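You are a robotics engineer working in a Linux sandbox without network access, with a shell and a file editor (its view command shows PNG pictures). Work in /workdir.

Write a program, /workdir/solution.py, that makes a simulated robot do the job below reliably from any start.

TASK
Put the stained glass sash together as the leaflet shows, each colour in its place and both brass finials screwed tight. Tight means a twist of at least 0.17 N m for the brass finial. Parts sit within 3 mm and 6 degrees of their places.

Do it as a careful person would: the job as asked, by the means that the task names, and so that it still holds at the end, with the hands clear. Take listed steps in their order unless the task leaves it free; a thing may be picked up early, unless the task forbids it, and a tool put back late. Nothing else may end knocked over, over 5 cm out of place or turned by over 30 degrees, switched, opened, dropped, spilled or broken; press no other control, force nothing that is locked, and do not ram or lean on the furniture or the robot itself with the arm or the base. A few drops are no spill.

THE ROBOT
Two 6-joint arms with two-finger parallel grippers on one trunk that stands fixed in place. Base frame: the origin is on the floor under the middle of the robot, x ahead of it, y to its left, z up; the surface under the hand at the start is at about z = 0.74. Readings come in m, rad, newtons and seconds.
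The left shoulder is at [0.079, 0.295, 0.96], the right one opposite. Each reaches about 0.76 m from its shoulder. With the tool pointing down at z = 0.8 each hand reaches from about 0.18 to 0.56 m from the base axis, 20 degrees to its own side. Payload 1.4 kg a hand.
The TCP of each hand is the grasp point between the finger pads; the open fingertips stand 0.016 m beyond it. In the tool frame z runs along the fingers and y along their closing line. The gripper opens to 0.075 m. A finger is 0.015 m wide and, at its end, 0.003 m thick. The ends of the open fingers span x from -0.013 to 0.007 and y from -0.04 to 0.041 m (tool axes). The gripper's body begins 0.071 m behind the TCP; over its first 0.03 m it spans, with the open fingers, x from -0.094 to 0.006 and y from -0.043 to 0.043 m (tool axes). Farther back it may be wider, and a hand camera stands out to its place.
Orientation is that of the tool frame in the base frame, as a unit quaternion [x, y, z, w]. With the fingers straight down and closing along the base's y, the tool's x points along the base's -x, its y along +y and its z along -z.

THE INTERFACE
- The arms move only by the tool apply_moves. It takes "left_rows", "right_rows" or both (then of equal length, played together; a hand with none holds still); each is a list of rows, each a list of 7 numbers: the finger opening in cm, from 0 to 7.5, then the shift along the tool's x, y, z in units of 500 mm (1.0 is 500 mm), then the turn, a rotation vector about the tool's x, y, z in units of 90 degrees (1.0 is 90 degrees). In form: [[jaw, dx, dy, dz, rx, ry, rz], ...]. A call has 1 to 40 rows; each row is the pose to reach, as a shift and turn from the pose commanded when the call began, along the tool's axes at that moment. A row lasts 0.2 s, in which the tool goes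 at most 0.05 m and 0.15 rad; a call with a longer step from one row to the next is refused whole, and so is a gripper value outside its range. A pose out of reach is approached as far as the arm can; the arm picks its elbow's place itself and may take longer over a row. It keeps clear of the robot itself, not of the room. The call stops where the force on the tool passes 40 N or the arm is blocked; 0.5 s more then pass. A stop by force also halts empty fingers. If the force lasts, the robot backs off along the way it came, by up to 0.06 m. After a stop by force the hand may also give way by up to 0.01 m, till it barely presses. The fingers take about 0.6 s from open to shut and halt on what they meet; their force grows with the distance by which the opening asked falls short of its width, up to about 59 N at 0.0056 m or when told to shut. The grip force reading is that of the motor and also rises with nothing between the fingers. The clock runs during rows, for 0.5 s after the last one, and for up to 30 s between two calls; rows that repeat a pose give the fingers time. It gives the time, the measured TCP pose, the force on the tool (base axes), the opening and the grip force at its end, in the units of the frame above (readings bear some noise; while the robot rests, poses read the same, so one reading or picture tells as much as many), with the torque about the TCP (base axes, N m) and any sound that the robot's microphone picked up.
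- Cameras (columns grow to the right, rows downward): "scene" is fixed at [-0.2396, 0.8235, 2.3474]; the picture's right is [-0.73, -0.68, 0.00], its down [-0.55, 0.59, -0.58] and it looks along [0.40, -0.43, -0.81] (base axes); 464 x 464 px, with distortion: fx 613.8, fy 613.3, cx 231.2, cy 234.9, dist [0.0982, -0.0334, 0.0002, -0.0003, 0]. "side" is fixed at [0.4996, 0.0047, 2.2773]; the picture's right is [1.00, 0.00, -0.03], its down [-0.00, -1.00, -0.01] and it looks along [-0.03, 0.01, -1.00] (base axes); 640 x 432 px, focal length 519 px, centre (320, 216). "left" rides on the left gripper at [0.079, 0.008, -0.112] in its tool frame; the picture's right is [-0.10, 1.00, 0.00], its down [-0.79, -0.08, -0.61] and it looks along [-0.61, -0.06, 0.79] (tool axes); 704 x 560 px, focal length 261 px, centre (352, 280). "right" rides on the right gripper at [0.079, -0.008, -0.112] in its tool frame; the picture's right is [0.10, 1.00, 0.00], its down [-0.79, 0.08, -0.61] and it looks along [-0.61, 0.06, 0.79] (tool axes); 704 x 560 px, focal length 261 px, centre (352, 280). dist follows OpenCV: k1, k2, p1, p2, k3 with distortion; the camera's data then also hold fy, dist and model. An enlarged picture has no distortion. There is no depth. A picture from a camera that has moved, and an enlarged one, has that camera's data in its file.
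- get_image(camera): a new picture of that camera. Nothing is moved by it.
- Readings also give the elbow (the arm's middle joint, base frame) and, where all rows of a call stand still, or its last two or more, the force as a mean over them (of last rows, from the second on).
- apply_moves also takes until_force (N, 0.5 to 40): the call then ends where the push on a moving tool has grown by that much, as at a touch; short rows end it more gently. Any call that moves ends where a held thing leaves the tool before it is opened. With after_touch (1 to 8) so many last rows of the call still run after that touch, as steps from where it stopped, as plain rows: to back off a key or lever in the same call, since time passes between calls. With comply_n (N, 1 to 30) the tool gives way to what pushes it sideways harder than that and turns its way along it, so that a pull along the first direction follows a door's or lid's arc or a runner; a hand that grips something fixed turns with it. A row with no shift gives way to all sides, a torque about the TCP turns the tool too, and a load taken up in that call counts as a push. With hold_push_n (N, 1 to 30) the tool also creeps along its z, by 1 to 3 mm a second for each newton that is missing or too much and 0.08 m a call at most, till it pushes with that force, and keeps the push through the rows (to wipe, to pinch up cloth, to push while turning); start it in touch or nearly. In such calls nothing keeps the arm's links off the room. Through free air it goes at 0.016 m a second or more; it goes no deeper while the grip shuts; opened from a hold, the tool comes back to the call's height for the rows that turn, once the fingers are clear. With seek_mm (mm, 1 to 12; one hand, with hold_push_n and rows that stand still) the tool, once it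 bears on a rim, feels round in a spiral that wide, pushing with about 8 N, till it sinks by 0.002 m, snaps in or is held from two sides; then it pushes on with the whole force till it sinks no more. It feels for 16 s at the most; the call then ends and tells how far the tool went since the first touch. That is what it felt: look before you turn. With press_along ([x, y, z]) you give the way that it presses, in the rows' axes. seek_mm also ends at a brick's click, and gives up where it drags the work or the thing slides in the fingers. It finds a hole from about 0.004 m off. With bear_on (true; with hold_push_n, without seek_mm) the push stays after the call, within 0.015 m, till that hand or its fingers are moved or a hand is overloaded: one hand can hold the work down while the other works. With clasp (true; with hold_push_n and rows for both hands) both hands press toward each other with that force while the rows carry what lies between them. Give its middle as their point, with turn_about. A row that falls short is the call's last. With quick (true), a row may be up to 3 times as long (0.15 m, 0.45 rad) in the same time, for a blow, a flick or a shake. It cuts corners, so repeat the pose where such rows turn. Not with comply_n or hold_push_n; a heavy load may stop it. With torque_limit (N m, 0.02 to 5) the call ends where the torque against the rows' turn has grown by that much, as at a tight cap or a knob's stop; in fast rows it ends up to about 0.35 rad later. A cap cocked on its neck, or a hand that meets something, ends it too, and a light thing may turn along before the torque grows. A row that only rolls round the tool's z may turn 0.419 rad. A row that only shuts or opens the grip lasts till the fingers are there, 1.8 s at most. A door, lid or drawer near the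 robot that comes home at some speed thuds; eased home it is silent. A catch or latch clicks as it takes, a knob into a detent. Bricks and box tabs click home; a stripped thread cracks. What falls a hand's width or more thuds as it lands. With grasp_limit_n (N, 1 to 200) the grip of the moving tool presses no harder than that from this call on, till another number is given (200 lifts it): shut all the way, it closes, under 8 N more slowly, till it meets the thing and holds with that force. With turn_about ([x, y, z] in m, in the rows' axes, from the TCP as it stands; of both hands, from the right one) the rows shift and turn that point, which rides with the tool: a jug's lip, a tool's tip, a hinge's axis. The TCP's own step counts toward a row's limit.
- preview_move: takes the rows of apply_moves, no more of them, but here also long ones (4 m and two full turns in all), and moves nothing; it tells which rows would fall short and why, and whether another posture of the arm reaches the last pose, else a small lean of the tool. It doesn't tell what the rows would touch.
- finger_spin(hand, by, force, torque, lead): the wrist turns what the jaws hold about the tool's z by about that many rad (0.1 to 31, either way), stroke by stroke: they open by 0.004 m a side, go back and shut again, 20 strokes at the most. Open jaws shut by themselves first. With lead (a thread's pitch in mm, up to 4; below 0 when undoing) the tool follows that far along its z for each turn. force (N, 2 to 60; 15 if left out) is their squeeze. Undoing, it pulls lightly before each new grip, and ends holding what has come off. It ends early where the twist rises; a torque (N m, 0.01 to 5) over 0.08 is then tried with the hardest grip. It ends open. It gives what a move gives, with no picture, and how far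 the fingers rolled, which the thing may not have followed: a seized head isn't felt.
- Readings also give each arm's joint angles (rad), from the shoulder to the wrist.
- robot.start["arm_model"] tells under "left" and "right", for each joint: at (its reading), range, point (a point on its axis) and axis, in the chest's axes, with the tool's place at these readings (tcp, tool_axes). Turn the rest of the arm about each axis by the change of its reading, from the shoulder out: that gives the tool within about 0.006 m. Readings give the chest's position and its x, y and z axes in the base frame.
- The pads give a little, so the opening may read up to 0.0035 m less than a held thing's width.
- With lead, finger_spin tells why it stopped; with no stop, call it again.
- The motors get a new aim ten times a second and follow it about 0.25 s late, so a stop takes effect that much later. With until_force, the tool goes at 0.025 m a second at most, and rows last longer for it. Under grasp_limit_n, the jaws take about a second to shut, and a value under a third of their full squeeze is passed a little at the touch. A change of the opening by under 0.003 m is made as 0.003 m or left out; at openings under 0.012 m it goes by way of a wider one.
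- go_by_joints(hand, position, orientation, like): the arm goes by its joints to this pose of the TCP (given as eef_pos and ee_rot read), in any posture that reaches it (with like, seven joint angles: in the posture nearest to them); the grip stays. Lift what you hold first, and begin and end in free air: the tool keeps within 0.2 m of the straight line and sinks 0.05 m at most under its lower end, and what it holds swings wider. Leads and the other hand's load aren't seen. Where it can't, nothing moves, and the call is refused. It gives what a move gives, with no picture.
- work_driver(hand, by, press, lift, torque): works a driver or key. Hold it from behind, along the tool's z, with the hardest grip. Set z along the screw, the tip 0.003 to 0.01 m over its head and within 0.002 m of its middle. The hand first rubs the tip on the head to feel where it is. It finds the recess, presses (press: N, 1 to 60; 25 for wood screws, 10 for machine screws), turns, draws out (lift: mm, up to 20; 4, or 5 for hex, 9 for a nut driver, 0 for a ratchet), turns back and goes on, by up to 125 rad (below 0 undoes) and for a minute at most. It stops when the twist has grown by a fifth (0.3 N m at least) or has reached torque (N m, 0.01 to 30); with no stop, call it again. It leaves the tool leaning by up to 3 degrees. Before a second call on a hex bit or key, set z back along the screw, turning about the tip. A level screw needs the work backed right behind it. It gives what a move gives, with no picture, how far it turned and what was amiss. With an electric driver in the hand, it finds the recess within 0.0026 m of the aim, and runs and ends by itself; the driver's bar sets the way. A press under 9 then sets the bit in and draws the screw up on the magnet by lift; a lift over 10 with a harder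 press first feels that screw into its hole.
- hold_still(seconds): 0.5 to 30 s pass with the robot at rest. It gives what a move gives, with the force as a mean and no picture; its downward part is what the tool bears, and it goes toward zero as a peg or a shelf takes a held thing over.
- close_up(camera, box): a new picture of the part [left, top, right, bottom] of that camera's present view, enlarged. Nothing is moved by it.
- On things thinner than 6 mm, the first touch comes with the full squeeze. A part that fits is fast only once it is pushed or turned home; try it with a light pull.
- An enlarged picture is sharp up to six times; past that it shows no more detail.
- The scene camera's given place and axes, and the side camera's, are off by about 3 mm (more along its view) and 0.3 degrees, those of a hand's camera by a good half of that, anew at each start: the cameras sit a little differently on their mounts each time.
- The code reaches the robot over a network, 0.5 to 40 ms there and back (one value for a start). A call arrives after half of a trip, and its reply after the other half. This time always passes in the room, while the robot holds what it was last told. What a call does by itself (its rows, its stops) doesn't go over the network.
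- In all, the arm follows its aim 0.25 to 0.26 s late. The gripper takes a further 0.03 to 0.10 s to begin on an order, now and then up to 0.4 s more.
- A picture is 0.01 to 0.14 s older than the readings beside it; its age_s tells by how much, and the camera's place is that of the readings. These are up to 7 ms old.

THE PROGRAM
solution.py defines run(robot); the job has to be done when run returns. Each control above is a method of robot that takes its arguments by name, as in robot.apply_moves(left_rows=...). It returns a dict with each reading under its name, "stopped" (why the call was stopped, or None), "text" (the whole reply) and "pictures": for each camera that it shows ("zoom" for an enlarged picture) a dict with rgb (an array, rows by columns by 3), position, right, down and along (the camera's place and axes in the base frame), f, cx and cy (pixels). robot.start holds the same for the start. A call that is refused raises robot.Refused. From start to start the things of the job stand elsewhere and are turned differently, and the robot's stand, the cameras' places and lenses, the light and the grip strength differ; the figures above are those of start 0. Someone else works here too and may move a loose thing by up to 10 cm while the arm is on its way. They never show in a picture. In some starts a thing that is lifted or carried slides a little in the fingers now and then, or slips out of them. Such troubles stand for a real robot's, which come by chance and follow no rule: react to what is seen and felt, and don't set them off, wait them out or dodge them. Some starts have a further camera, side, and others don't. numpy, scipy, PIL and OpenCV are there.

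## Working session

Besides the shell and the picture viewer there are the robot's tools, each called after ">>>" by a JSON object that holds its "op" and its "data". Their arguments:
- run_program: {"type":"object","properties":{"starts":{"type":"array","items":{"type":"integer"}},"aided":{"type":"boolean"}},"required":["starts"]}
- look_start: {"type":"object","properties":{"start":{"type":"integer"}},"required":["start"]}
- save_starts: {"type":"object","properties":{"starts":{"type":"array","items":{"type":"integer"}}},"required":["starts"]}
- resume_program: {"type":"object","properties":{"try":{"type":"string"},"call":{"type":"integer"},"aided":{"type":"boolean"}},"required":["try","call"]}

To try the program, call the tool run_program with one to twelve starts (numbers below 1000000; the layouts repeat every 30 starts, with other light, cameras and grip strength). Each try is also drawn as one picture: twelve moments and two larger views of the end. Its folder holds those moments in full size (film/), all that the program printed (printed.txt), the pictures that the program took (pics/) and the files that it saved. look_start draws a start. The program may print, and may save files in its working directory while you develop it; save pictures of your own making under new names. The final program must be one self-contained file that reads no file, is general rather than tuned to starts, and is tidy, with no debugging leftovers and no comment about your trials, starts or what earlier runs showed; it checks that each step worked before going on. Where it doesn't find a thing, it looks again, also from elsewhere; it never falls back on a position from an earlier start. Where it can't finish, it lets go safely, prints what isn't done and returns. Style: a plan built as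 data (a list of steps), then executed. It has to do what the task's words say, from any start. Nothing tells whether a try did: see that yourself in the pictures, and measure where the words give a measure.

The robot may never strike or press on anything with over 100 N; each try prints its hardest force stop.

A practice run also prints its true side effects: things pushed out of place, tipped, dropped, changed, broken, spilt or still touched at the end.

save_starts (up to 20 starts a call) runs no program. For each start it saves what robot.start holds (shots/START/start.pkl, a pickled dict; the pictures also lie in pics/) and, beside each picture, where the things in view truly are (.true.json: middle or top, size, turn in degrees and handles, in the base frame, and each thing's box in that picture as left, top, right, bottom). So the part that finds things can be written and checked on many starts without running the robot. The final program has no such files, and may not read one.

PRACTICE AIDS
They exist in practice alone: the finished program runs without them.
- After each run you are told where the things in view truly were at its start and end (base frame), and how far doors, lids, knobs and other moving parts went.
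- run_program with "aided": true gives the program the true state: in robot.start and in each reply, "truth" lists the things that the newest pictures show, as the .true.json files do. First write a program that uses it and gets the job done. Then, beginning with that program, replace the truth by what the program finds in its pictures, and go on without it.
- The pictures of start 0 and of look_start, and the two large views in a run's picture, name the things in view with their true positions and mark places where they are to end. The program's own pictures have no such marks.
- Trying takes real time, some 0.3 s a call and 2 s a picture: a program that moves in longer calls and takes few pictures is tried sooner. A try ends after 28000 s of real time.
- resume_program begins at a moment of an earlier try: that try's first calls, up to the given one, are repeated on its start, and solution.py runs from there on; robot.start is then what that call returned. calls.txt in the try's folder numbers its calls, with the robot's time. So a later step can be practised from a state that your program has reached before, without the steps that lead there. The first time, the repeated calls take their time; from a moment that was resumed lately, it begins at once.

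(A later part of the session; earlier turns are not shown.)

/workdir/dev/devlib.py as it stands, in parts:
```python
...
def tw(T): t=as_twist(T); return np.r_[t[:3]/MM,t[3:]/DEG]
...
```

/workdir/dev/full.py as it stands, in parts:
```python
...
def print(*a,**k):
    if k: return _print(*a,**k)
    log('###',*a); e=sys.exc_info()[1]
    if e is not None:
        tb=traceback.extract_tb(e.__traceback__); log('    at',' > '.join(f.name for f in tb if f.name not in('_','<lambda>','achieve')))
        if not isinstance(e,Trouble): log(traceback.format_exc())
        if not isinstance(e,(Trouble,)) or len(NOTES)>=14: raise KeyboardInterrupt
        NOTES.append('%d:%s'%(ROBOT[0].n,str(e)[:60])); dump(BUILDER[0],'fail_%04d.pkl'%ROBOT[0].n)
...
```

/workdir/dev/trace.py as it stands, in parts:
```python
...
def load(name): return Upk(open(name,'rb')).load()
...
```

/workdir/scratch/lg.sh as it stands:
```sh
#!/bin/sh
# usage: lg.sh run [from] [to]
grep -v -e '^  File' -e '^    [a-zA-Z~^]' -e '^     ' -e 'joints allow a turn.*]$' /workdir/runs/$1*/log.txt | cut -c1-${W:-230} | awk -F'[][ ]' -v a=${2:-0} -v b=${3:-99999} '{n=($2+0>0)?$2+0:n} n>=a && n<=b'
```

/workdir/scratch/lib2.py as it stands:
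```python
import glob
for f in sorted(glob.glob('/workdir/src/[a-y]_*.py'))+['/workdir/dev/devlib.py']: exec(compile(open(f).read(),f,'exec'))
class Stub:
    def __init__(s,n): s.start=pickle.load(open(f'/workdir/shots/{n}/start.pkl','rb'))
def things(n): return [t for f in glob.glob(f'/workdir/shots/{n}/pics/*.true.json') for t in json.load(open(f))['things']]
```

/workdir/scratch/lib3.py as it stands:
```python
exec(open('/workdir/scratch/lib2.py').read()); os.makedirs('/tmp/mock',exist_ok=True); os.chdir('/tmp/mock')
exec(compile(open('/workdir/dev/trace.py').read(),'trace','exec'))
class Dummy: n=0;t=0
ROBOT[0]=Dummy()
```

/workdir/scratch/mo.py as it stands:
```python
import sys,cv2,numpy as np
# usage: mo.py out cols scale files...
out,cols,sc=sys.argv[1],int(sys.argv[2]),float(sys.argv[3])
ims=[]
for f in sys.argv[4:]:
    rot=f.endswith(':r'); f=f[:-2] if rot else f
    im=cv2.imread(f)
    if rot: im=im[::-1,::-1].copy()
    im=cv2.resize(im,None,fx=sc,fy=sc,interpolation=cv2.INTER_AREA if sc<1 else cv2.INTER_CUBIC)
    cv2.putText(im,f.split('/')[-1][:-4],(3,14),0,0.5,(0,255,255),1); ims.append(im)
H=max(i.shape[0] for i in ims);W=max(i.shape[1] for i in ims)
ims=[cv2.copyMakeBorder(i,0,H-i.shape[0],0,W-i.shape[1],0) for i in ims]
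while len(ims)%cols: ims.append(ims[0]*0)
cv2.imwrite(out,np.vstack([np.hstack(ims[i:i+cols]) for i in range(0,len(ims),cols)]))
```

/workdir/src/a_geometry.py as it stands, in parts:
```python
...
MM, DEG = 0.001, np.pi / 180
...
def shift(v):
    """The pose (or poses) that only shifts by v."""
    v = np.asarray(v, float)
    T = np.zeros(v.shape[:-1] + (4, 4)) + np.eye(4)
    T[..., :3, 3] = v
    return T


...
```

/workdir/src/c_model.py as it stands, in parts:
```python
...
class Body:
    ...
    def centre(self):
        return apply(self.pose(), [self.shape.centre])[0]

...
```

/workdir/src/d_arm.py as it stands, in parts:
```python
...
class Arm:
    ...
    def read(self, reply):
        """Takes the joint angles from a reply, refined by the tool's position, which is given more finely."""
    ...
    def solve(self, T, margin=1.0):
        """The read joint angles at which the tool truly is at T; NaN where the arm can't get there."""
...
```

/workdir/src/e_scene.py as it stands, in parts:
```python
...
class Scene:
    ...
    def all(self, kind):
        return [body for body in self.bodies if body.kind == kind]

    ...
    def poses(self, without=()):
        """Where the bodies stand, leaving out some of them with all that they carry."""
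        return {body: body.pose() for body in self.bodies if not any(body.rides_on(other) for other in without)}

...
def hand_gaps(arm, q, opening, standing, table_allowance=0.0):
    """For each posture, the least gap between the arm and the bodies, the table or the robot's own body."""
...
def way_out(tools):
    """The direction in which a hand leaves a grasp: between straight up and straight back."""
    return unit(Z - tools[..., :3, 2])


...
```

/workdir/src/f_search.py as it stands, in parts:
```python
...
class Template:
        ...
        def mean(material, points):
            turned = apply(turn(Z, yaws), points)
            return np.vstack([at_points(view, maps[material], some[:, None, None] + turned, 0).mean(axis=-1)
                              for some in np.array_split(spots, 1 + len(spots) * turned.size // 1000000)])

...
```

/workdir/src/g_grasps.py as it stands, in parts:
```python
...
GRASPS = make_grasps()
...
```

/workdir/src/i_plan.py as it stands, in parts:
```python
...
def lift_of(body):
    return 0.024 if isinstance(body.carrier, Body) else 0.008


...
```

View /workdir/scratch/a.png

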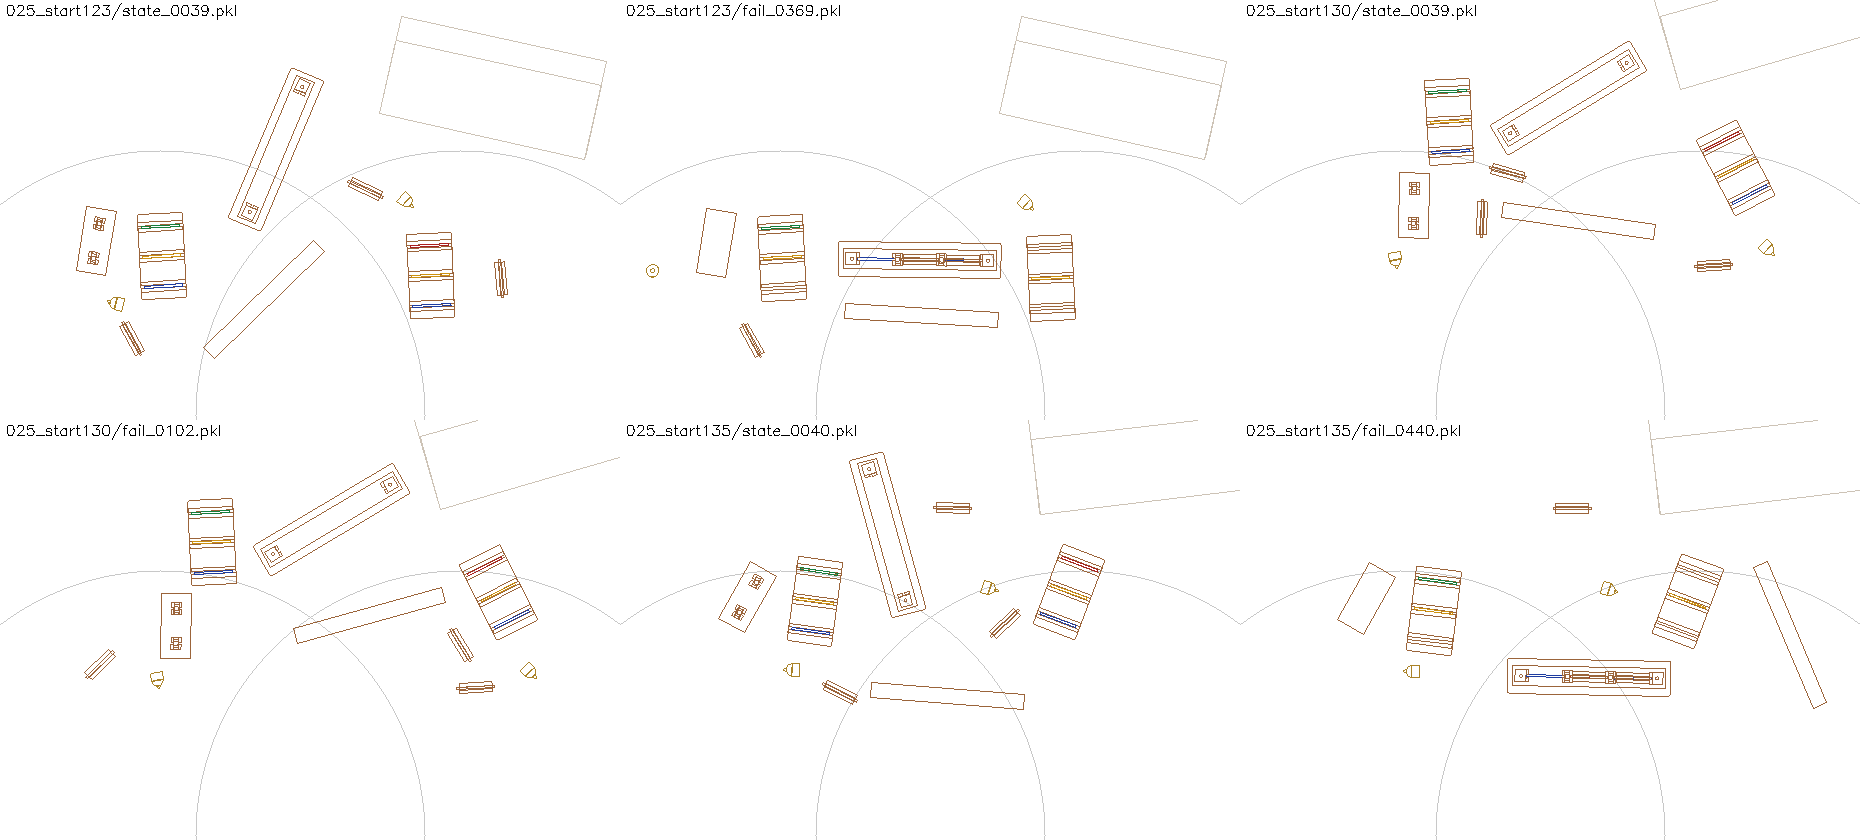

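```bash
cd /workdir; cat > scratch/g2.py <<'E'
# g2.py run/pkl kind x y : why grasps fail
exec(open('/workdir/scratch/lib3.py').read())
W=load('/workdir/runs/'+sys.argv[1]); sc=W.scene; st=sc.poses(); xy=np.array([float(v) for v in sys.argv[3:5]])
b=min(sc.all(sys.argv[2]),key=lambda b:np.linalg.norm(b.centre()[:2]-xy)); G=GRASPS[sys.argv[5] if len(sys.argv)>5 else b.kind]; print(b,b.centre())
for arm in sc.arms:
    print(arm,'offsets',sc.filter.mean[arm.places][:6]*1000)
    tools=st[b]@G.poses; out=way_out(tools); down=tools[:,2,2]<-.3
    for margin in (1,.5,.2):
        q=arm.solve(shift(np.array([0*out,.02*out,.045*out,0*out+lift_of(b)*Z]))@tools,margin); ok=~np.isnan(q).any(axis=2)&down
        al=np.flatnonzero(ok.all(axis=0)); print('  margin',margin,'IK',ok.sum(axis=1),'all',len(al),end=' ')
        if len(al):
            g=np.array([hand_gaps(arm,q[i,al],G.openings[al],st,2*MM) for i in range(4)]); k=np.argsort(-g.min(axis=0))[:3]
            print('free',(g.min(axis=0)>2.5*MM).sum(),'square',((g.min(axis=0)>2.5*MM)&~G.rough[al]).sum())
            for j in k: print('      ',tw(G.poses[al[j]]).round(0),'tilt %.0f'%np.degrees(np.arccos(-tools[al[j],2,2])),'rough'*int(G.rough[al[j]]),g[:,j]*1000,q[0,al[j]],'own %.0f'%(1000*hand_gaps(arm,q[0,al[j]][None],G.openings[al[j]],{},1)[0]),'self %.1f'%(1000*hand_gaps(arm,q[0,al[j]][None],G.openings[al[j]],{b:st[b]},1)[0]))
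        else: print()
E
python scratch/g2.py 025_start123/fail_0369.pkl "cross bar" .22 .35; python scratch/g2.py 025_start135/fail_0440.pkl "cross bar" .7 0; python scratch/g2.py 025_start130/fail_0102.pkl frame .7 0
```

```text
cross bar [0.21 0.36 0.75]
left hand offsets [-11.71  -6.13   0.43  30.02  14.22   0.32]
  margin 1 IK [ 87  93 100  87] all 85 free 0 square 0
       [  21.    0.   21.   -0. -150.   -0.] tilt 30  [ 2.49  9.14 14.78  2.49] [-0.42  0.73  2.05  0.86  1.51  0.07] own 5 self 4.6
       [  15.    0.   21.   -0. -150.   -0.] tilt 30  [-0.61  3.91  9.55 -0.61] [-0.42  0.72  2.08  0.84  1.51  0.07] own -1 self -0.6
       [  27.    0.   21.   -0. -150.   -0.] tilt 30  [-1.25  9.62 20.01  0.84] [-0.42  0.75  2.02  0.88  1.51  0.07] own 10 self 8.0
  margin 0.5 IK [114 119 129 116] all 112 free 0 square 0
       [  21.    0.   21.   -0. -150.   -0.] tilt 30  [ 2.49  9.14 14.78  2.49] [-0.42  0.73  2.05  0.86  1.51  0.07] own 5 self 4.6
       [  15.    0.   21.   -0. -150.   -0.] tilt 30  [-0.61  3.91  9.55 -0.61] [-0.42  0.72  2.08  0.84  1.51  0.07] own -1 self -0.6
       [  27.    0.   21.   -0. -150.   -0.] tilt 30  [-1.25  9.62 20.01  0.84] [-0.42  0.75  2.02  0.88  1.51  0.07] own 10 self 8.0
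  margin 0.2 IK [135 139 150 136] all 133 free 0 square 0
       [  21.    0.   21.   -0. -150.   -0.] tilt 30  [ 2.49  9.14 14.78  2.49] [-0.42  0.73  2.05  0.86  1.51  0.07] own 5 self 4.6
       [  15.    0.   21.   -0. -150.   -0.] tilt 30  [-0.61  3.91  9.55 -0.61] [-0.42  0.72  2.08  0.84  1.51  0.07] own -1 self -0.6
       [  27.    0.   21.   -0. -150.   -0.] tilt 30  [-1.25  9.62 20.01  0.84] [-0.42  0.75  2.02  0.88  1.51  0.07] own 10 self 8.0
right hand offsets [  8.57  -6.25  -4.09 -27.4  -18.88  20.03]
  margin 1 IK [ 9 12 16  9] all 9 free 0 square 0
       [ -0. -22.  17. -93.  93.  50.] tilt 56 rough [-35.54 -30.94 -25.19 -35.54] [ 1.18  1.53  0.39  0.49  0.88 -0.64] own -36 self -35.5
       [ -0.  -5.  14. -85.  85.  57.] tilt 68 rough [-42.53 -27.36 -20.51 -34.53] [ 1.17  1.46  0.7  -0.    0.76 -0.47] own -33 self -32.8
       [ -0.  -6.  14. -85.  85.  57.] tilt 68 rough [-42.53 -26.63 -19.78 -34.53] [ 1.16  1.45  0.72 -0.01  0.76 -0.47] own -32 self -32.1
  margin 0.5 IK [10 12 17 10] all 10 free 0 square 0
       [ -0. -22.  17. -93.  93.  50.] tilt 56 rough [-35.54 -30.94 -25.19 -35.54] [ 1.18  1.53  0.39  0.49  0.88 -0.64] own -36 self -35.5
       [ -0. -20.  17. -93.  93.  50.] tilt 56 rough [-36.27 -31.68 -25.93 -36.27] [ 1.18  1.55  0.33  0.52  0.88 -0.64] own -36 self -36.3
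       [ -0.  -5.  14. -85.  85.  57.] tilt 68 rough [-42.53 -27.36 -20.51 -34.53] [ 1.17  1.46  0.7  -0.    0.76 -0.47] own -33 self -32.8
  margin 0.2 IK [10 12 17 10] all 10 free 0 square 0
       [ -0. -22.  17. -93.  93.  50.] tilt 56 rough [-35.54 -30.94 -25.19 -35.54] [ 1.18  1.53  0.39  0.49  0.88 -0.64] own -36 self -35.5
       [ -0. -20.  17. -93.  93.  50.] tilt 56 rough [-36.27 -31.68 -25.93 -36.27] [ 1.18  1.55  0.33  0.52  0.88 -0.64] own -36 self -36.3
       [ -0.  -5.  14. -85.  85.  57.] tilt 68 rough [-42.53 -27.36 -20.51 -34.53] [ 1.17  1.46  0.7  -0.    0.76 -0.47] own -33 self -32.8
cross bar [ 0.71 -0.04  0.75]
left hand offsets [-18.47   3.59  -3.71  34.65  11.42 -36.38]
  margin 1 IK [0 2 4 0] all 0 
  margin 0.5 IK [0 2 4 0] all 0 
  margin 0.2 IK [0 2 4 0] all 0 
right hand offsets [ 10.28  -2.97 -12.04 -23.45 -20.74  -3.98]
  margin 1 IK [ 6 10 10  6] all 6 free 0 square 0
       [ -0.  22.  17.  93.  93. -50.] tilt 56 rough [-8.54  9.12 27.9  -0.54] [0.44 1.41 0.69 0.14 1.96 0.28] own 30 self 3.8
       [ -0.  20.  17.  93.  93. -50.] tilt 56 rough [-8.54  8.26 27.9  -0.54] [0.44 1.42 0.66 0.15 1.96 0.28] own 30 self 2.3
       [ -0.  24.  14.  85.  85. -57.] tilt 68 rough [-42.49 -25.91  -5.19 -34.49] [ 0.46  1.33  1.04 -0.35  2.03  0.21] own 30 self 4.6
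  margin 0.5 IK [ 6 10 10  6] all 6 free 0 square 0
       [ -0.  22.  17.  93.  93. -50.] tilt 56 rough [-8.54  9.12 27.9  -0.54] [0.44 1.41 0.69 0.14 1.96 0.28] own 30 self 3.8
       [ -0.  20.  17.  93.  93. -50.] tilt 56 rough [-8.54  8.26 27.9  -0.54] [0.44 1.42 0.66 0.15 1.96 0.28] own 30 self 2.3
       [ -0.  24.  14.  85.  85. -57.] tilt 68 rough [-42.49 -25.91  -5.19 -34.49] [ 0.46  1.33  1.04 -0.35  2.03  0.21] own 30 self 4.6
  margin 0.2 IK [ 6 10 10  6] all 6 free 0 square 0
       [ -0.  22.  17.  93.  93. -50.] tilt 56 rough [-8.54  9.12 27.9  -0.54] [0.44 1.41 0.69 0.14 1.96 0.28] own 30 self 3.8
       [ -0.  20.  17.  93.  93. -50.] tilt 56 rough [-8.54  8.26 27.9  -0.54] [0.44 1.42 0.66 0.15 1.96 0.28] own 30 self 2.3
       [ -0.  24.  14.  85.  85. -57.] tilt 68 rough [-42.49 -25.91  -5.19 -34.49] [ 0.46  1.33  1.04 -0.35  2.03  0.21] own 30 self 4.6
frame [ 0.69 -0.04  0.84]
left hand offsets [ 21.23  -5.91 -27.22 -84.61 -36.89  -8.65]
  margin 1 IK [19 19 19 19] all 19 free 9 square 9
       [ 134.    0.  140. -147.    0.  103.] tilt 70  [7.91 7.91 7.91 7.91] [ 0.19  0.87  1.43 -0.16  0.85 -0.34] own 30 self 7.9
       [ 134.    0.  105. -147.    0.  103.] tilt 70  [7.9 7.9 7.9 7.9] [ 0.19  0.94  1.46 -0.25  0.85 -0.34] own 30 self 7.9
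       [ 134.    0.  140. -156.    0.   90.] tilt 60  [7.89 7.89 7.89 7.89] [ 0.22  0.9   1.23  0.22  0.94 -0.46] own 30 self 7.9
  margin 0.5 IK [19 19 19 19] all 19 free 9 square 9
       [ 134.    0.  140. -147.    0.  103.] tilt 70  [7.91 7.91 7.91 7.91] [ 0.19  0.87  1.43 -0.16  0.85 -0.34] own 30 self 7.9
       [ 134.    0.  105. -147.    0.  103.] tilt 70  [7.9 7.9 7.9 7.9] [ 0.19  0.94  1.46 -0.25  0.85 -0.34] own 30 self 7.9
       [ 134.    0.  140. -156.    0.   90.] tilt 60  [7.89 7.89 7.89 7.89] [ 0.22  0.9   1.23  0.22  0.94 -0.46] own 30 self 7.9
  margin 0.2 IK [19 19 19 19] all 19 free 9 square 9
       [ 134.    0.  140. -147.    0.  103.] tilt 70  [7.91 7.91 7.91 7.91] [ 0.19  0.87  1.43 -0.16  0.85 -0.34] own 30 self 7.9
       [ 134.    0.  105. -147.    0.  103.] tilt 70  [7.9 7.9 7.9 7.9] [ 0.19  0.94  1.46 -0.25  0.85 -0.34] own 30 self 7.9
       [ 134.    0.  140. -156.    0.   90.] tilt 60  [7.89 7.89 7.89 7.89] [ 0.22  0.9   1.23  0.22  0.94 -0.46] own 30 self 7.9
right hand offsets [-28.56  -6.4   -3.07  35.36   2.13   1.1 ]
  margin 1 IK [14 15 15 14] all 14 free 9 square 9
       [134.   0. 140.  84.  84. -59.] tilt 70  [7.99 8.   8.   7.99] [ 0.64  0.94  1.32 -0.41  1.64  0.02] own 30 self 8.0
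       [134.   0. 105.  84.  84. -59.] tilt 70  [7.99 7.99 8.   7.99] [ 0.64  1.01  1.34 -0.5   1.64  0.02] own 30 self 8.0
       [134.   0. 140.  91.  91. -52.] tilt 60  [7.99 7.99 8.   7.99] [ 0.64  0.99  1.08 -0.04  1.64  0.03] own 30 self 8.0
  margin 0.5 IK [14 15 15 14] all 14 free 9 square 9
       [134.   0. 140.  84.  84. -59.] tilt 70  [7.99 8.   8.   7.99] [ 0.64  0.94  1.32 -0.41  1.64  0.02] own 30 self 8.0
       [134.   0. 105.  84.  84. -59.] tilt 70  [7.99 7.99 8.   7.99] [ 0.64  1.01  1.34 -0.5   1.64  0.02] own 30 self 8.0
       [134.   0. 140.  91.  91. -52.] tilt 60  [7.99 7.99 8.   7.99] [ 0.64  0.99  1.08 -0.04  1.64  0.03] own 30 self 8.0
  margin 0.2 IK [14 15 15 14] all 14 free 9 square 9
       [134.   0. 140.  84.  84. -59.] tilt 70  [7.99 8.   8.   7.99] [ 0.64  0.94  1.32 -0.41  1.64  0.02] own 30 self 8.0
       [134.   0. 105.  84.  84. -59.] tilt 70  [7.99 7.99 8.   7.99] [ 0.64  1.01  1.34 -0.5   1.64  0.02] own 30 self 8.0
       [134.   0. 140.  91.  91. -52.] tilt 60  [7.99 7.99 8.   7.99] [ 0.64  0.99  1.08 -0.04  1.64  0.03] own 30 self 8.0
```

```bash
cd /workdir; for f in runs/02[1-5]_*/log.txt; do awk -v f=$f '/\] take /{t=$0; n++} /! apply_moves.*left the tool/{print f, n, substr(t,1,110), "|", substr($0,1,60)}' $f; done; echo; for f in runs/02[35]_*/log.txt; do grep -c '\] take ' $f; done | paste -sd+ | bc; for f in runs/02[35]_*/log.txt; do grep -h '\] take ' $f; done | awk '{print $5,$6}' | sed -e 's/ left//;s/ right//' | sort | uniq -c
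```

```text
runs/023_start110/log.txt 17 [419 648s w1174] take cross bar right hand grasp [-13.   0.  24.   0. 170.   0.]  at [ 54.  -15.8  74.7] | [429 668s w1198]    ! apply_moves heard: thud | stopped in r
runs/023_start99/log.txt 25 [652 984s w1705] take head rail right hand grasp [ -1.   0.  22.   0. 170.   0.]  at [ 41.9 -48.1  75. ] | [661 1002s w1723]    ! apply_moves stopped in row 10 (right 
runs/025_start120/log.txt 3 [58 129s w436] take finial left hand grasp [-11.   0.   8.   0.  85.   0.]  at [38.4 18.  75.2] | [66 141s w451]    ! apply_moves stopped in row 4 (left hand)
runs/025_start120/log.txt 18 [531 960s w2082] take finial right hand grasp [ -10.   -0.   11. -160.    0.  -83.]  at [62.  -4.8 75.2] | [663 1231s w2478]    ! apply_moves stopped in row 13 (right 
runs/025_start124/log.txt 18 [612 1004s w2050] take finial right hand grasp [ -10.   -0.   11. -160.    0.  -83.]  at [ 40.4 -17.8  75.2] | [741 1276s w2477]    ! apply_moves stopped in row 22 (right 
runs/025_start128/log.txt 3 [65 127s w427] take finial right hand grasp [ -11.    0.    6. -122.    0. -133.]  at [ 39.6 -13.1  75.3] | [76 149s w484]    ! apply_moves stopped in row 5 (right hand
runs/025_start128/log.txt 18 [660 1039s w2157] take finial right hand grasp [-10.   0.  11.   0. 110.   0.]  at [ 36.2 -54.5  75.2] | [781 1288s w2505]    ! apply_moves stopped in row 11 (right 
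runs/025_start131/log.txt 23 [776 1348s w2617] take finial left hand grasp [ -10.   -0.   11. -160.    0.  -83.]  at [49.4 30.3 75.2] | [916 1621s w3023]    ! apply_moves stopped in row 11 (left h
runs/025_start133/log.txt 20 [681 1181s w2298] take finial left hand grasp [-10.   0.  12.   0. 115.   0.]  at [31.8 21.8 75.2] | [809 1439s w2650]    ! apply_moves stopped in row 11 (left h
runs/025_start143/log.txt 4 [97 191s w655] take finial right hand grasp [-11.   0.   8.   0.  85.   0.]  at [ 53.6 -17.   75.2] | [105 202s w668]    ! apply_moves stopped in row 4 (right han
runs/025_start143/log.txt 20 [578 1039s w2226] take yellow pane right hand grasp [ 14.   0.  70.   0. 170.   0.]  at [ 46.3 -29.1  77.8] | [587 1057s w2245]    ! apply_moves stopped in row 10 (right 

      5 block
     40 blue pane
     99 cross bar
     79 finial
     22 frame
     18 green pane
     40 head rail
     38 rack
     27 red pane
     53 upright
     33 yellow panebash: bc: command not found
```

```bash
cd /workdir; sh scratch/lg.sh 025_start143 578 640 | cut -c1-200 | head -40; ls runs/025_start143/v0[56]* | head -30 | xargs -n1 basename | tr '\n' ' '
```

```text
[578 1039s w2226]   look lr green pane 0.63 d[-0.1 -0.1  0.5  0.5 -0.  -0.1]
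[578 1039s w2226] TASK 12 set in the yellow pane at -87.4 mm
[578 1039s w2226] take yellow pane right hand grasp [ 14.   0.  70.   0. 170.   0.]  at [ 46.3 -29.1  77.8]
[581 1048s w2234]   look r yellow pane 0.53 d[ 0.1 -0.  -0.   0.1  0.   0.1]
[583 1050s w2236]   look r yellow pane 0.54 d[ 0.1 -0.  -0.   0.1 -0.   0.1]
[584 1050s w2237]   settle 0 [-1.07  0.05 -0.52] -> [-1.07  0.05 -0.52] [-0.04 -0.15 -0.1 ]
[585 1052s w2238]   width 3.0 force 51
[587 1057s w2245]    ! apply_moves stopped in row 10 (right hand): the held thing left the tool; the commanded pose is now the measured one
[587 1057s w2245] ### Couldn't set in the yellow pane at -87.4 mm yet: the right hand was stopped: stopped in row 10 (right hand): the held thing left the tool; the commanded pose is now the measured 
[587 1057s w2245]     at install > transfer > insert > travel > follow > send
[591 1063s w2254]   LOST lr yellow pane 0.02/0.02/0.01/0.05 d[0. 0. 0. 0. 0. 0.]
[593 1069s w2259]  overview left hand 0.56 ['yellow pane']
[596 1072s w2263]  overview right hand 0.65 ['yellow pane']
[598 1075s w2266]  overview left hand 0.63 ['yellow pane']
[600 1077s w2269]  overview right hand 0.63 ['yellow pane']
[602 1080s w2272]  overview left hand 0.65 ['yellow pane']
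[604 1083s w2276]  overview right hand 0.58 ['yellow pane']
[606 1086s w2279]  overview left hand 0.67 ['yellow pane']
[608 1089s w2282]  overview right hand 0.67 ['yellow pane']
[610 1093s w2286]  overview left hand 0.63 ['yellow pane']
[613 1102s w2294]  overview right hand 0.63 ['yellow pane']
[615 1104s w2297]  overview left hand 0.67 ['yellow pane']
[617 1109s w2301]  overview right hand 0.61 ['yellow pane']
[619 1112s w2304]  overview left hand 0.64 ['yellow pane']
[621 1115s w2308]  overview right hand 0.59 ['yellow pane']
[623 1118s w2311]  overview left hand 0.65 ['yellow pane']
[625 1121s w2313]  overview right hand 0.67 ['yellow pane']
[625 1121s w2314] ### Couldn't set in the yellow pane at -87.4 mm yet: not found: yellow pane.
[625 1121s w2314]     at recover > look_round
[627 1123s w2316]  overview left hand 0.63 ['yellow pane']
[629 1126s w2319]  overview right hand 0.66 ['yellow pane']
[631 1130s w2323]  overview left hand 0.63 ['yellow pane']
[633 1134s w2326]  overview right hand 0.62 ['yellow pane']
[635 1136s w2329]  overview left hand 0.62 ['yellow pane']
[637 1139s w2332]  overview right hand 0.66 ['yellow pane']
[639 1142s w2335]  overview left hand 0.65 ['yellow pane']
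v0593.jpg v0596.jpg v0598.jpg v0600.jpg v0602.jpg v0604.jpg v0606.jpg v0608.jpg v0610.jpg v0613.jpg v0615.jpg v0617.jpg v0619.jpg v0621.jpg v0623.jpg v0625.jpg v0627.jpg v0629.jpg v0631.jpg v0633.jpg v0635.jpg v0637.jpg v0639.jpg v0641.jpg v0643.jpg v0646.jpg v0648.jpg v0650.jpg v0652.jpg v0654.jpg 
```

```bash
cd /workdir; sh scratch/lg.sh 025_start124 730 760 | cut -c1-250 | head -24; python scratch/mo.py scratch/a.png 2 1.0 runs/025_start143/v0593.jpg runs/025_start143/v0596.jpg runs/025_start143/v0600.jpg runs/025_start143/v0604.jpg
```

```text
[731 1246s w2429]   look rl finial 0.31 d[ 0.   0.  -0.6  0.   0.   0. ]; frame 0.63 d[ 0.4  0.1  0.  -0.  -0.   0. ]
[732 1248s w2430]   settle 1 [-1.27  2.42 -1.21] -> [ 0.09 -0.34 -0.38] [-0.11 -0.04 -0.04]
[735 1261s w2455]   twist 25 False h -0.0 off [   4.6    1.4    0.6 -155.5]
[738 1265s w2458]   look rl finial 0.34 d[ 0.1  0.  -0.4 -0.  -0.1  0. ]; frame 0.63 d[-0.   0.2 -0.   0.   0.   0.1]
[739 1266s w2459]   settle 1 [-2.49  2.07  0.19] -> [-0.66  0.39  0.1 ] [-0.13  0.05  1.1 ]
[741 1276s w2477]    ! apply_moves stopped in row 22 (right hand): the held thing left the tool; the commanded pose is now the measured one
[742 1277s w2479]   twist 25 False h -0.4 off [ 11.5  -8.4  -0.1 139.7]
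[745 1280s w2483]   look rl finial 0.36 d[ 0.  -0.  -0.   0.  -0.1 -0. ]; frame 0.63 d[-0.5  1.1  0.   0.   0.  -0.4]
[747 1282s w2484]   settle 2 [-3.9   2.77 -0.65] -> [-0.02  0.58 -1.26] [ 0.11  0.26 -0.21]
[750 1299s w2517]   twist 45 False h -0.4 off [-1.3 -0.7  0.4 24.7]
[753 1300s w2519]   look rl finial 0.35 d[ 0.1  0.  -0.   0.  -0.1 -0. ]; frame 0.63 d[-0.  -0.1  0.   0.  -0.  -0. ]
[753 1300s w2519]   settle 0 [-0.11  0.92 -0.16] -> [-0.11  0.92 -0.16] [ 0.05  0.15 -0.08]
[756 1314s w2543]   twist 25 False h -0.4 off [   3.6    1.1    0.4 -155.3]
[759 1318s w2547]   look rl finial 0.30 d[ 0.  -0.  -0.   0.  -0.1  0.1]; frame 0.63 d[ 0.   0.1  0.   0.   0.  -0.1]
```

View /workdir/scratch/a.png

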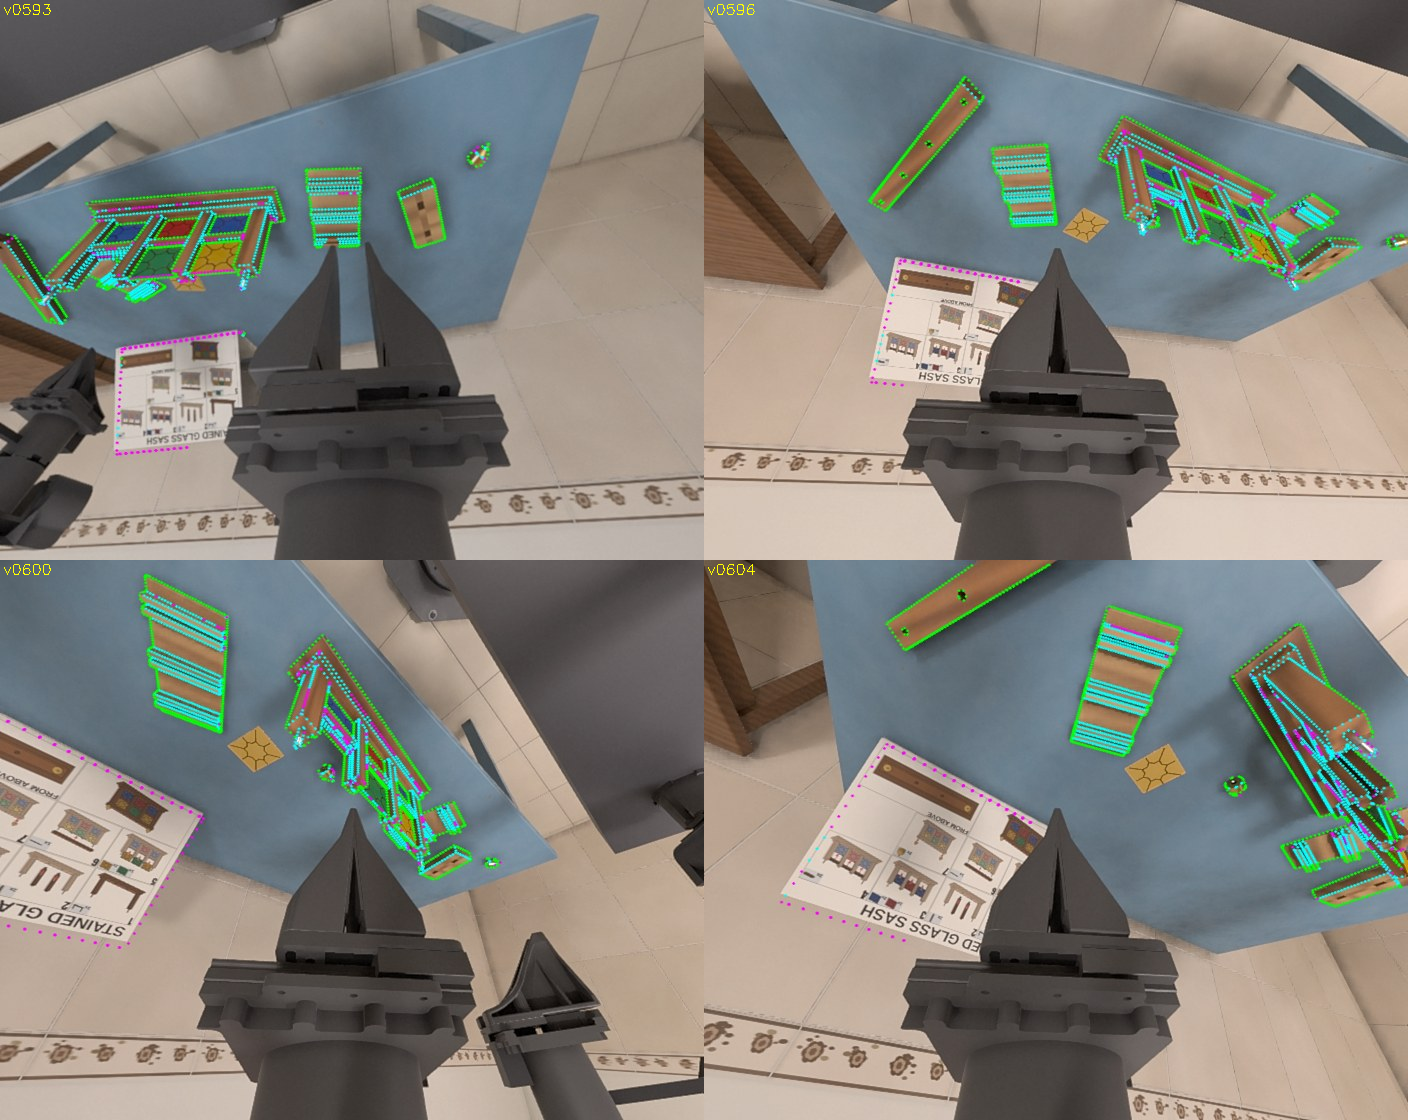

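```bash
cd /workdir; for s in 120 124 126 128 131 133 141 146; do echo "== $s"; grep -e 'twist ' -e 'TASK 1[5-8]' -e 'left the tool' runs/025_start$s/log.txt | awk '/TASK/{printf "\n"} /twist/{gsub(/\[ */,"[");printf "%s%s h%s%s ", $5, substr($6,1,1), $8, ($0~/off/)?"("substr($0,index($0,"off")+5)")":""} /left the/{printf " LEFT "}' | sed -e 's/  */ /g' | cut -c1-900; echo; done
```

```text
== 120
 LEFT LEFT 
25F h5.6(3.2 1.5 3.3 -160.3]) 25F h5.1(2.9 0.6 0. -160.6]) 25F h4.6(3.2 0.5 2.1 -160.2]) 25F h4.0(3.4 1.4 1. -160.1]) 25F h3.5(3.4 -0.3 1.2 -160.4]) 25F h2.9(3.4 0.8 4.4 -160.2]) 25F h2.3(3.9 0.1 0.5 -160.3]) 25F h1.8(4.2 0.4 1. -160.2]) 25F h1.2(3.7 1.8 1.9 -160.2]) 25F h0.7(3.7 0. 0.7 -160.3]) 25T h0.1(3.4 -0.7 0.2 172.5]) 45F h-0.3(-1.6 -1.8 -1.1 22.7]) LEFT 25F h-0.3(-2.7 -16.9 -1.1 72.6]) 45T h-0.3(0.2 -0. -1. 0.1]) 

25F h5.6(3.6 -0.4 2.1 -160. ]) 25F h5.2(3.9 0. -0.2 -160.1]) 25F h4.6(3. -0.6 -1.3 -159.7]) 25F h4.0(3.1 0.8 0.2 -160.1]) 25F h3.5(3.7 1.2 0.3 -160.1]) 25F h2.9(3.5 1.4 0.2 -160.2]) 25F h2.4(3.3 1.8 0.3 -159.9]) 25F h1.9(2.6 0.7 -0.1 -159.9]) 25F h1.3(3. 1.4 0.2 -160.2]) 25F h0.8(3.1 1.7 0. -160.2]) 25F h0.1(3. 0.8 0.2 -160.7]) 25T h-0.3(-0.4 -0.5 0.4 14.6]) 45T h-0.5(0.2 -0.4 0. 13.3]) 

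== 124

25F h5.6(3.5 1.7 1.9 -155.5]) 25F h5.1(2.3 0.6 1.1 -155. ]) 25F h4.6(2.4 0.9 -0.6 -155.3]) 25F h4.0(2.7 0.9 0.9 -155. ]) 25F h3.4(1.4 0.3 -0.3 -155.2]) 25F h2.9(2.2 0. 0.4 -155.4]) 25F h2.3(3.2 0.3 0.1 -155.2]) 25F h1.7(2.3 0.5 -0.1 -155.2]) 25F h1.1(2.5 -0.1 -0.7 -155.2]) 25F h0.6(2.4 0.2 -0.5 -155.1]) 25F h-0.0(4.6 1.4 0.6 -155.5]) LEFT 25F h-0.4(11.5 -8.4 -0.1 139.7]) 45F h-0.4(-1.3 -0.7 0.4 24.7]) 25F h-0.4(3.6 1.1 0.4 -155.3]) 45T h-0.5(-0.5 -0.2 1.1 -0.1]) 

25F h5.7(1.4 -0.2 -1.1 -159.8]) 25F h5.3(2.2 0.7 0.5 -159.5]) 25F h4.9(2.5 0.9 0.8 -159.8]) 25F h4.5(2.4 1.1 1.3 -160.1]) 25F h3.9(2.3 1.1 0.8 -160.1]) 25F h3.3(2.8 0.5 0.7 -160. ]) 25F h2.8(2.2 0.3 0.7 -160.2]) 25F h2.3(2.1 0.1 -0.1 -160. ]) 25F h1.8(2.2 0.3 0.7 -160.3]) 25F h1.3(2.4 0.5 0.5 -160.2]) 25T h0.6(2. 1.2 -1. -168.9]) 45T h0.2(-0. -0.4 0.8 12.3]) 

== 126

25F h5.6(1.4 -1.3 -1.1 55. ]) 25F h5.5(1. 0.9 -0.1 55. ]) 25F h5.4(0.5 0. -1.4 54.9]) 25F h5.2(1.2 0.1 -0.7 55.1]) 25F h5.1(0.7 -0.2 1.2 55.1]) 25F h4.9(0.2 -0.2 1.3 55.3]) 25F h4.7(0.3 0.4 2. 55. ]) 25F h4.6(-0.3 0.1 0.2 54.9]) 25F h4.4(0.5 -0.5 0.3 54.6]) 25F h4.3(0.7 -0.1 1.3 54.3]) 25F h4.2(0.5 -0.6 -0.3 54.5]) 25F h4.1(-0. -0.1 1.6 55. ]) 25F h3.9(0.2 0.2 0.6 54.7]) 25F h3.7(1. 0.4 1.1 55. ]) 25F h3.6(-0.3 -0.1 0.3 54.5]) 25F h3.4(1.2 -1.3 -0. 54.8]) 25F h3.2(-0.1 -0.7 0.4 54.7]) 25F h3.1(1. -1. 0.3 54.3]) 25F h2.9(-0.1 -0.6 0.3 54.8]) 25F h2.8(0.1 -0.5 1.1 54.2]) 25F h2.7(0. -1.4 0.3 54.7]) 25F h2.5(0.2 -0.9 1.4 54.9]) 25F h2.3(1.2 -0.3 0.6 54.8]) 25F h2.2(0.5 -1.3 0.9 54.2]) 25F h2.0(-0.1 -0.3 1.4 54.6]) 25F h1.9(0.8 -0.9 0.9 54.9]) 25F h1.7(0.3 -1.6 0.4 54.7]) 25F h1.5(0.9 -1.1 -0.3 54.9]) 25F h1.4(0.1 -0.2 2.7 54.4]) 25F h1.2(0.7 -0.5 1.1 54.7]) 25F h1.1(-0. -0.1 1.2 54.7]) 25F 

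25F h5.8(3.2 1.1 1.5 -159.8]) 25F h5.3(1.9 -0.1 1. -160.1]) 25F h4.7(1.3 0.8 1.1 -160.1]) 25F h4.3(2.9 0.2 1.9 -159.9]) 25F h3.7(3.4 1.7 0.7 -160.3]) 25F h3.2(2.4 -0. 1.7 -160.1]) 25F h2.7(2.5 0.3 -0.3 -159.8]) 25F h2.2(2.8 1.5 1.2 -160.1]) 25F h1.6(1.2 1.1 1.2 -160.2]) 25F h1.0(1.8 0.8 0.6 -160.3]) 25F h0.4(2.3 -0.8 -0.2 -160.6]) 25T h-0.1(-2.4 -1.5 0.3 18.6]) 45T h-0.1(0.6 -0. 1. 6.6]) 

== 128
 LEFT LEFT 
25F h5.6(4.2 0.7 1.5 -160.5]) 25F h5.1(2.5 0.4 1.3 -160.5]) 25F h4.5(2.3 0.7 1.2 -160.4]) 25F h3.9(2.4 1.3 2.3 -160.1]) 25F h3.4(2.7 1.1 0.6 -160.3]) 25F h2.9(2.6 0.8 0.4 -160.6]) 25F h2.3(2.7 0.5 1.2 -160.6]) 25F h1.8(3.2 1. 0.2 -160.2]) 25F h1.3(1.8 0.5 0.4 -160.1]) 25F h0.7(3. 0.3 0.3 -160.2]) 25F h0.2(1. -0.7 -0.3 -160.5]) LEFT 25F h-0.3(-5.1 -15.7 -0.8 63.5]) 45T h-0.4(0.4 0.2 0.2 3.3]) 

25F h5.7(3.4 -0.9 0.4 85.2]) 25F h5.5(2.5 1.3 0.3 85.5]) 25F h5.2(1.3 0.7 0.5 85.6]) 25F h5.0(2.9 -0.3 -0.6 85.1]) 25F h4.8(1.5 -1.2 -1.5 85.3]) 25F h4.6(1.4 -1.3 -0.9 85.1]) 25F h4.4(1.2 -1.1 0.4 85.3]) 25F h4.2(1.7 -0.4 -0.2 85.3]) 25F h3.9(2.3 -0.5 -0.8 85.3]) 25F h3.7(2.2 -1.3 -1.4 85. ]) 25F h3.5(1.4 -1.6 0.7 85.3]) 25F h3.2(1.2 -1.5 -1.3 84.6]) 25F h3.0(0.1 -0.8 0.4 84.8]) 25F h2.8(2. -1.8 -1.6 85.1]) 25F h2.5(1.5 -1.2 -0.2 84.8]) 25F h2.3(1.4 -1.3 0.2 85.3]) 25F h2.1(1.6 -1.3 -0.4 85.4]) 25F h1.9(1.5 -1.3 0. 84.9]) 25F h1.6(1.3 -1.1 0. 84.9]) 25F h1.4(1.6 -1.3 -0.8 85.1]) 25F h1.2(1.5 -1.5 -0.5 84.7]) 25F h0.9(2. -2.3 -0. 85. ]) 25F h0.7(2.1 -1.6 -0.1 85.1]) 25F h0.4(1.7 -1.1 -0.9 84.8]) 25F h0.2(1.9 -1.3 0.5 84.5]) 25F h-0.1(1.6 -2.7 1. 84.7]) 25F h-0.3(1.4 -2.6 -1.5 84.7]) 45F h-0.3(-1.9 -0.2 0.6 24.8]) 25F h-0.3(1.5 -3.6 -0.1 84.6]) 45F h-0.4(-0.6 -0.7 0. 25. ]) 25F h-0.3(1.8 -

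== 131

25F h5.6(2.4 0.6 1. -155. ]) 25F h5.1(2.1 -0.5 0.8 -155.2]) 25F h4.5(2.3 0.2 1.5 -155.2]) 25F h4.0(1.5 0.1 1.5 -155.2]) 25F h3.4(1.8 0.2 0.3 -155.4]) 25F h2.9(1.4 -0.1 0.7 -155.4]) 25F h2.3(1.6 0.2 0.8 -155.6]) 25F h1.8(1.7 0.1 0.3 -155.8]) 25F h1.2(1.7 0.4 1.3 -155.3]) 25F h0.7(1.8 1.6 0.7 -155.5]) 25T h0.1(2.5 -1.5 -1.2 139.2]) 45F h-0.3(-1.2 0.1 0.2 24.4]) 25T h-0.3(0.3 -0.1 -0.1 4.7]) 45T h-0.3(0.2 -0. -1.1 3.7]) 

25F h5.7(5.2 2. 0.4 -160.1]) 25F h5.2(4. 1.3 0.4 -160.2]) 25F h4.7(3.6 -0.2 0.4 -160.1]) 25F h4.2(5.3 -0.2 0.1 -160.2]) 25F h3.6(2.9 0.2 1.2 -160.2]) 25F h3.1(4. -0.2 -0.3 -160. ]) 25F h2.6(4.3 -0.5 1.3 -160.4]) 25F h2.1(4.1 -0.6 1.6 -160.4]) 25F h1.5(4.4 -0.5 1. -160. ]) 25F h0.9(3.8 -0.3 0.8 -160.3]) 25F h0.3(1.8 -1.6 -0.4 -160.4]) 25T h-0.1(2. -0.5 -2. 54.2]) 45F h-0.2(3.2 0.4 -0.3 24.6]) LEFT 25F h-0.2(-5.5 -14.5 0.3 65.1]) 45T h-0.2(-1.6 -1.3 1.2 21.6]) 

== 133

25F h5.5(4. 1.4 0.7 -160.1]) 25F h4.9(3.7 1.9 1.5 -160. ]) 25F h4.4(2.2 0. 2.1 -160.5]) 25F h3.8(3.6 1.1 0.5 -160.2]) 25F h3.3(3.8 0. 1.2 -160.1]) 25F h2.7(2.3 -0. 1.9 -160.6]) 25F h2.2(3.1 0.1 1.7 -160.5]) 25F h1.7(2.1 0.4 0.5 -160.1]) 25F h1.1(2.6 -0.4 1. -160.3]) 25F h0.6(3.3 0. 2.2 -160.3]) 25T h-0.1(1.5 0.1 0.5 -172.2]) 45T h-0.5(1.1 0. -0.3 7.2]) 

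25F h5.6(4. 0.2 -0.9 -160.2]) 25F h5.2(3.9 0.2 1.7 -160.4]) 25F h4.6(1.8 -0.1 -0.5 -160.4]) 25F h4.0(3.5 0. 0.2 -160.4]) 25F h3.5(2.2 0.2 1. -159.9]) 25F h3.0(2.6 -0.3 0.7 -160.4]) 25F h2.5(2.9 0.5 0.1 -160.2]) 25F h2.0(2.4 0.2 -0.6 -160.6]) 25F h1.5(2.5 0.6 0. -160.7]) 25F h0.8(3. 0.5 -1.3 -160.1]) 25F h0.3(1.8 0.4 0.4 -160.4]) LEFT 25F h-0.1(-5.8 -16.5 0.4 63.8]) 45T h-0.2(0.3 0.1 0.2 1.4]) 

== 141

25F h5.7(3.4 1. 2.9 -160.1]) 25F h5.2(3. 0.4 1.1 -160.3]) 25F h4.6(2.5 0.3 1.2 -160.5]) 25F h4.1(2.3 1.6 1.3 -160.4]) 25F h3.6(1.7 0.2 1.1 -160.4]) 25F h3.0(2.9 1.3 0.9 -160.1]) 25F h2.4(1.7 0.6 1.1 -160.2]) 25F h1.9(2.8 1.1 1.7 -160.4]) 25F h1.3(2.6 0.3 1.1 -160.4]) 25F h0.8(3.1 0.7 1.1 -160.1]) 25F h0.3(2.9 0.3 1. -160.7]) 25T h-0.3(-2.2 -1.4 0.4 29.4]) 45T h-0.3(-0.7 0.2 0.1 0.4]) 

== 146

25F h5.7(4.1 0.8 2.3 -160.2]) 25F h5.2(2.6 0.2 1.2 -159.9]) 25F h4.6(2.2 0.5 0.3 -160.1]) 25F h4.0(3. 1.3 0.7 -160.5]) 25F h3.4(3.1 0.9 1. -160.1]) 25F h2.9(2. 1. 0.6 -160.1]) 25F h2.4(2.8 0.8 0.5 -160.3]) 25F h1.9(3.2 0.4 1.5 -160.4]) 25F h1.3(3.1 0.5 0.2 -160. ]) 25F h0.7(2.1 0.7 0.8 -160.2]) 25T h0.2(1.8 0.5 1. 176.1]) 45T h-0.3(-0.1 -0. -0.2 0.1]) 

25F h5.8(3.2 -0.5 -1. -155.1]) 25F h5.3(2.1 -0.9 -0.3 -154.9]) 25F h4.8(1.9 -0.4 -1.8 -154.9]) 25F h4.3(1. -0.4 1.2 -154.7]) 25F h3.7(2.4 -0.4 -1. -155. ]) 25F h3.1(1.8 0.5 -0.7 -154.7]) 25F h2.5(2.4 -0.1 -0.3 -154.8]) 25F h2.0(2. -1. 0.6 -154.7]) 25F h1.4(0.9 0.1 0. -154.8]) 25F h0.8(1.9 -0.3 1.1 -154.9]) 25T h0.2(1.2 -0.6 -0.3 137.3]) 45T h-0.2(0.6 -0.1 -0.8 -0.2]) 
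```

```bash
cd /workdir; grep -e 'twist ' -e '! apply' runs/025_start128/log.txt | tail -22 | cut -c1-200; grep -e 'twist ' runs/025_start126/log.txt | sed -n 36,48p | cut -c1-200; tail -5 runs/025_start128/calls.txt | cut -c1-600; grep -n "torque_limit" runs/025_start128/calls.txt | tail -3 | cut -c1-900
```

```text
[1073 1758s w3296]   twist 45 False h -0.4 off [-1.1 -1.3 -1.4 24.3]
[1082 1770s w3322]   twist 25 False h -0.4 off [ 1.9 -2.4  0.1 84.6]
[1091 1792s w3378]   twist 45 False h -0.4 off [-1.4 -1.7 -0.8 24.4]
[1099 1802s w3396]   twist 25 False h -0.4 off [ 2.1 -3.5  0.7 84.7]
[1106 1819s w3427]   twist 45 False h -0.4 off [-1.6 -1.7  0.8 24.9]
[1111 1826s w3438]    ! apply_moves stopped in row 13 (left hand): the torque grew by the amount asked; the commanded pose is now the measured one
[1112 1827s w3439]   twist 25 True h -0.4 off [ 0.6 -4.4 -0.9 62.3]
[1122 1851s w3478]   twist 45 False h -0.4 off [-2.2 -1.6  0.9 24.5]
[1130 1862s w3495]   twist 25 False h -0.4 off [-0.  -5.7  1.2 84.8]
[1138 1880s w3526]   twist 45 False h -0.4 off [-1.  -1.4  2.  24.5]
[1145 1889s w3542]    ! apply_moves stopped in row 13 (left hand): the torque grew by the amount asked; the commanded pose is now the measured one
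[1146 1890s w3543]   twist 25 True h -0.4 off [ 0.8 -3.1  0.6 62.3]
[1153 1909s w3578]   twist 45 False h -0.4 off [-1.3 -1.6  1.3 24.6]
[1161 1921s w3595]   twist 25 False h -0.4 off [ 0.4 -4.   2.2 84.7]
[1171 1941s w3628]   twist 45 False h -0.4 off [-1.6 -1.4  0.6 24.7]
[1180 1951s w3642]    ! apply_moves stopped in row 13 (left hand): the torque grew by the amount asked; the commanded pose is now the measured one
[1181 1952s w3643]   twist 25 True h -0.4 off [-0.2 -5.7  1.2 64.7]
[1188 1970s w3676]   twist 45 False h -0.4 off [-2.8 -2.6 -0.1 24.7]
[1193 1977s w3688]    ! apply_moves stopped in row 13 (left hand): the torque grew by the amount asked; the commanded pose is now the measured one
[1194 1978s w3689]   twist 25 True h -0.4 off [ 0.7 -3.7 -1.1 65.9]
[1201 1985s w3698]    ! apply_moves stopped in row 5 (left hand): the torque grew by the amount asked; the commanded pose is now the measured one
[1202 1986s w3699]   twist 45 True h -0.4 off [-0.2 -0.8 -1.6  0.4]
[876 1472s w2816]   twist 25 False h 0.3 off [ 0.4 -0.5  1.6 54.6]
[883 1485s w2839]   twist 25 False h 0.2 off [ 1.  -1.4  1.7 54.6]
[890 1497s w2859]   twist 25 False h -0.0 off [ 0.  -0.6  1.1 54.4]
[898 1511s w2882]   twist 25 False h -0.1 off [ 0.6 -0.4  1.  54.6]
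[904 1523s w2904]   twist 25 False h -0.4 off [-0.9 -2.   1.  54.5]
[911 1543s w2940]   twist 45 False h -0.5 off [-0.1  0.1  1.3 24.3]
[919 1555s w2957]   twist 25 False h -0.5 off [-0.5 -2.5  0.7 54.4]
[926 1566s w2975]   twist 45 True h -0.5 off [-1.  -0.   0.8  0.4]
[972 1649s w3053]   twist 25 False h 5.8 off [   3.2    1.1    1.5 -159.8]
[978 1665s w3077]   twist 25 False h 5.3 off [   1.9   -0.1    1.  -160.1]
[985 1681s w3099]   twist 25 False h 4.7 off [   1.3    0.8    1.1 -160.1]
[992 1697s w3123]   twist 25 False h 4.3 off [   2.9    0.2    1.9 -159.9]
[1000 1714s w3149]   twist 25 False h 3.7 off [   3.4    1.7    0.7 -160.3]
1202 1985.8 s apply_moves
1203 1988.0 s apply_moves
1204 1988.7 s go_by_joints
1205 1992.8 s apply_moves
1206 1998.4 s apply_moves
```

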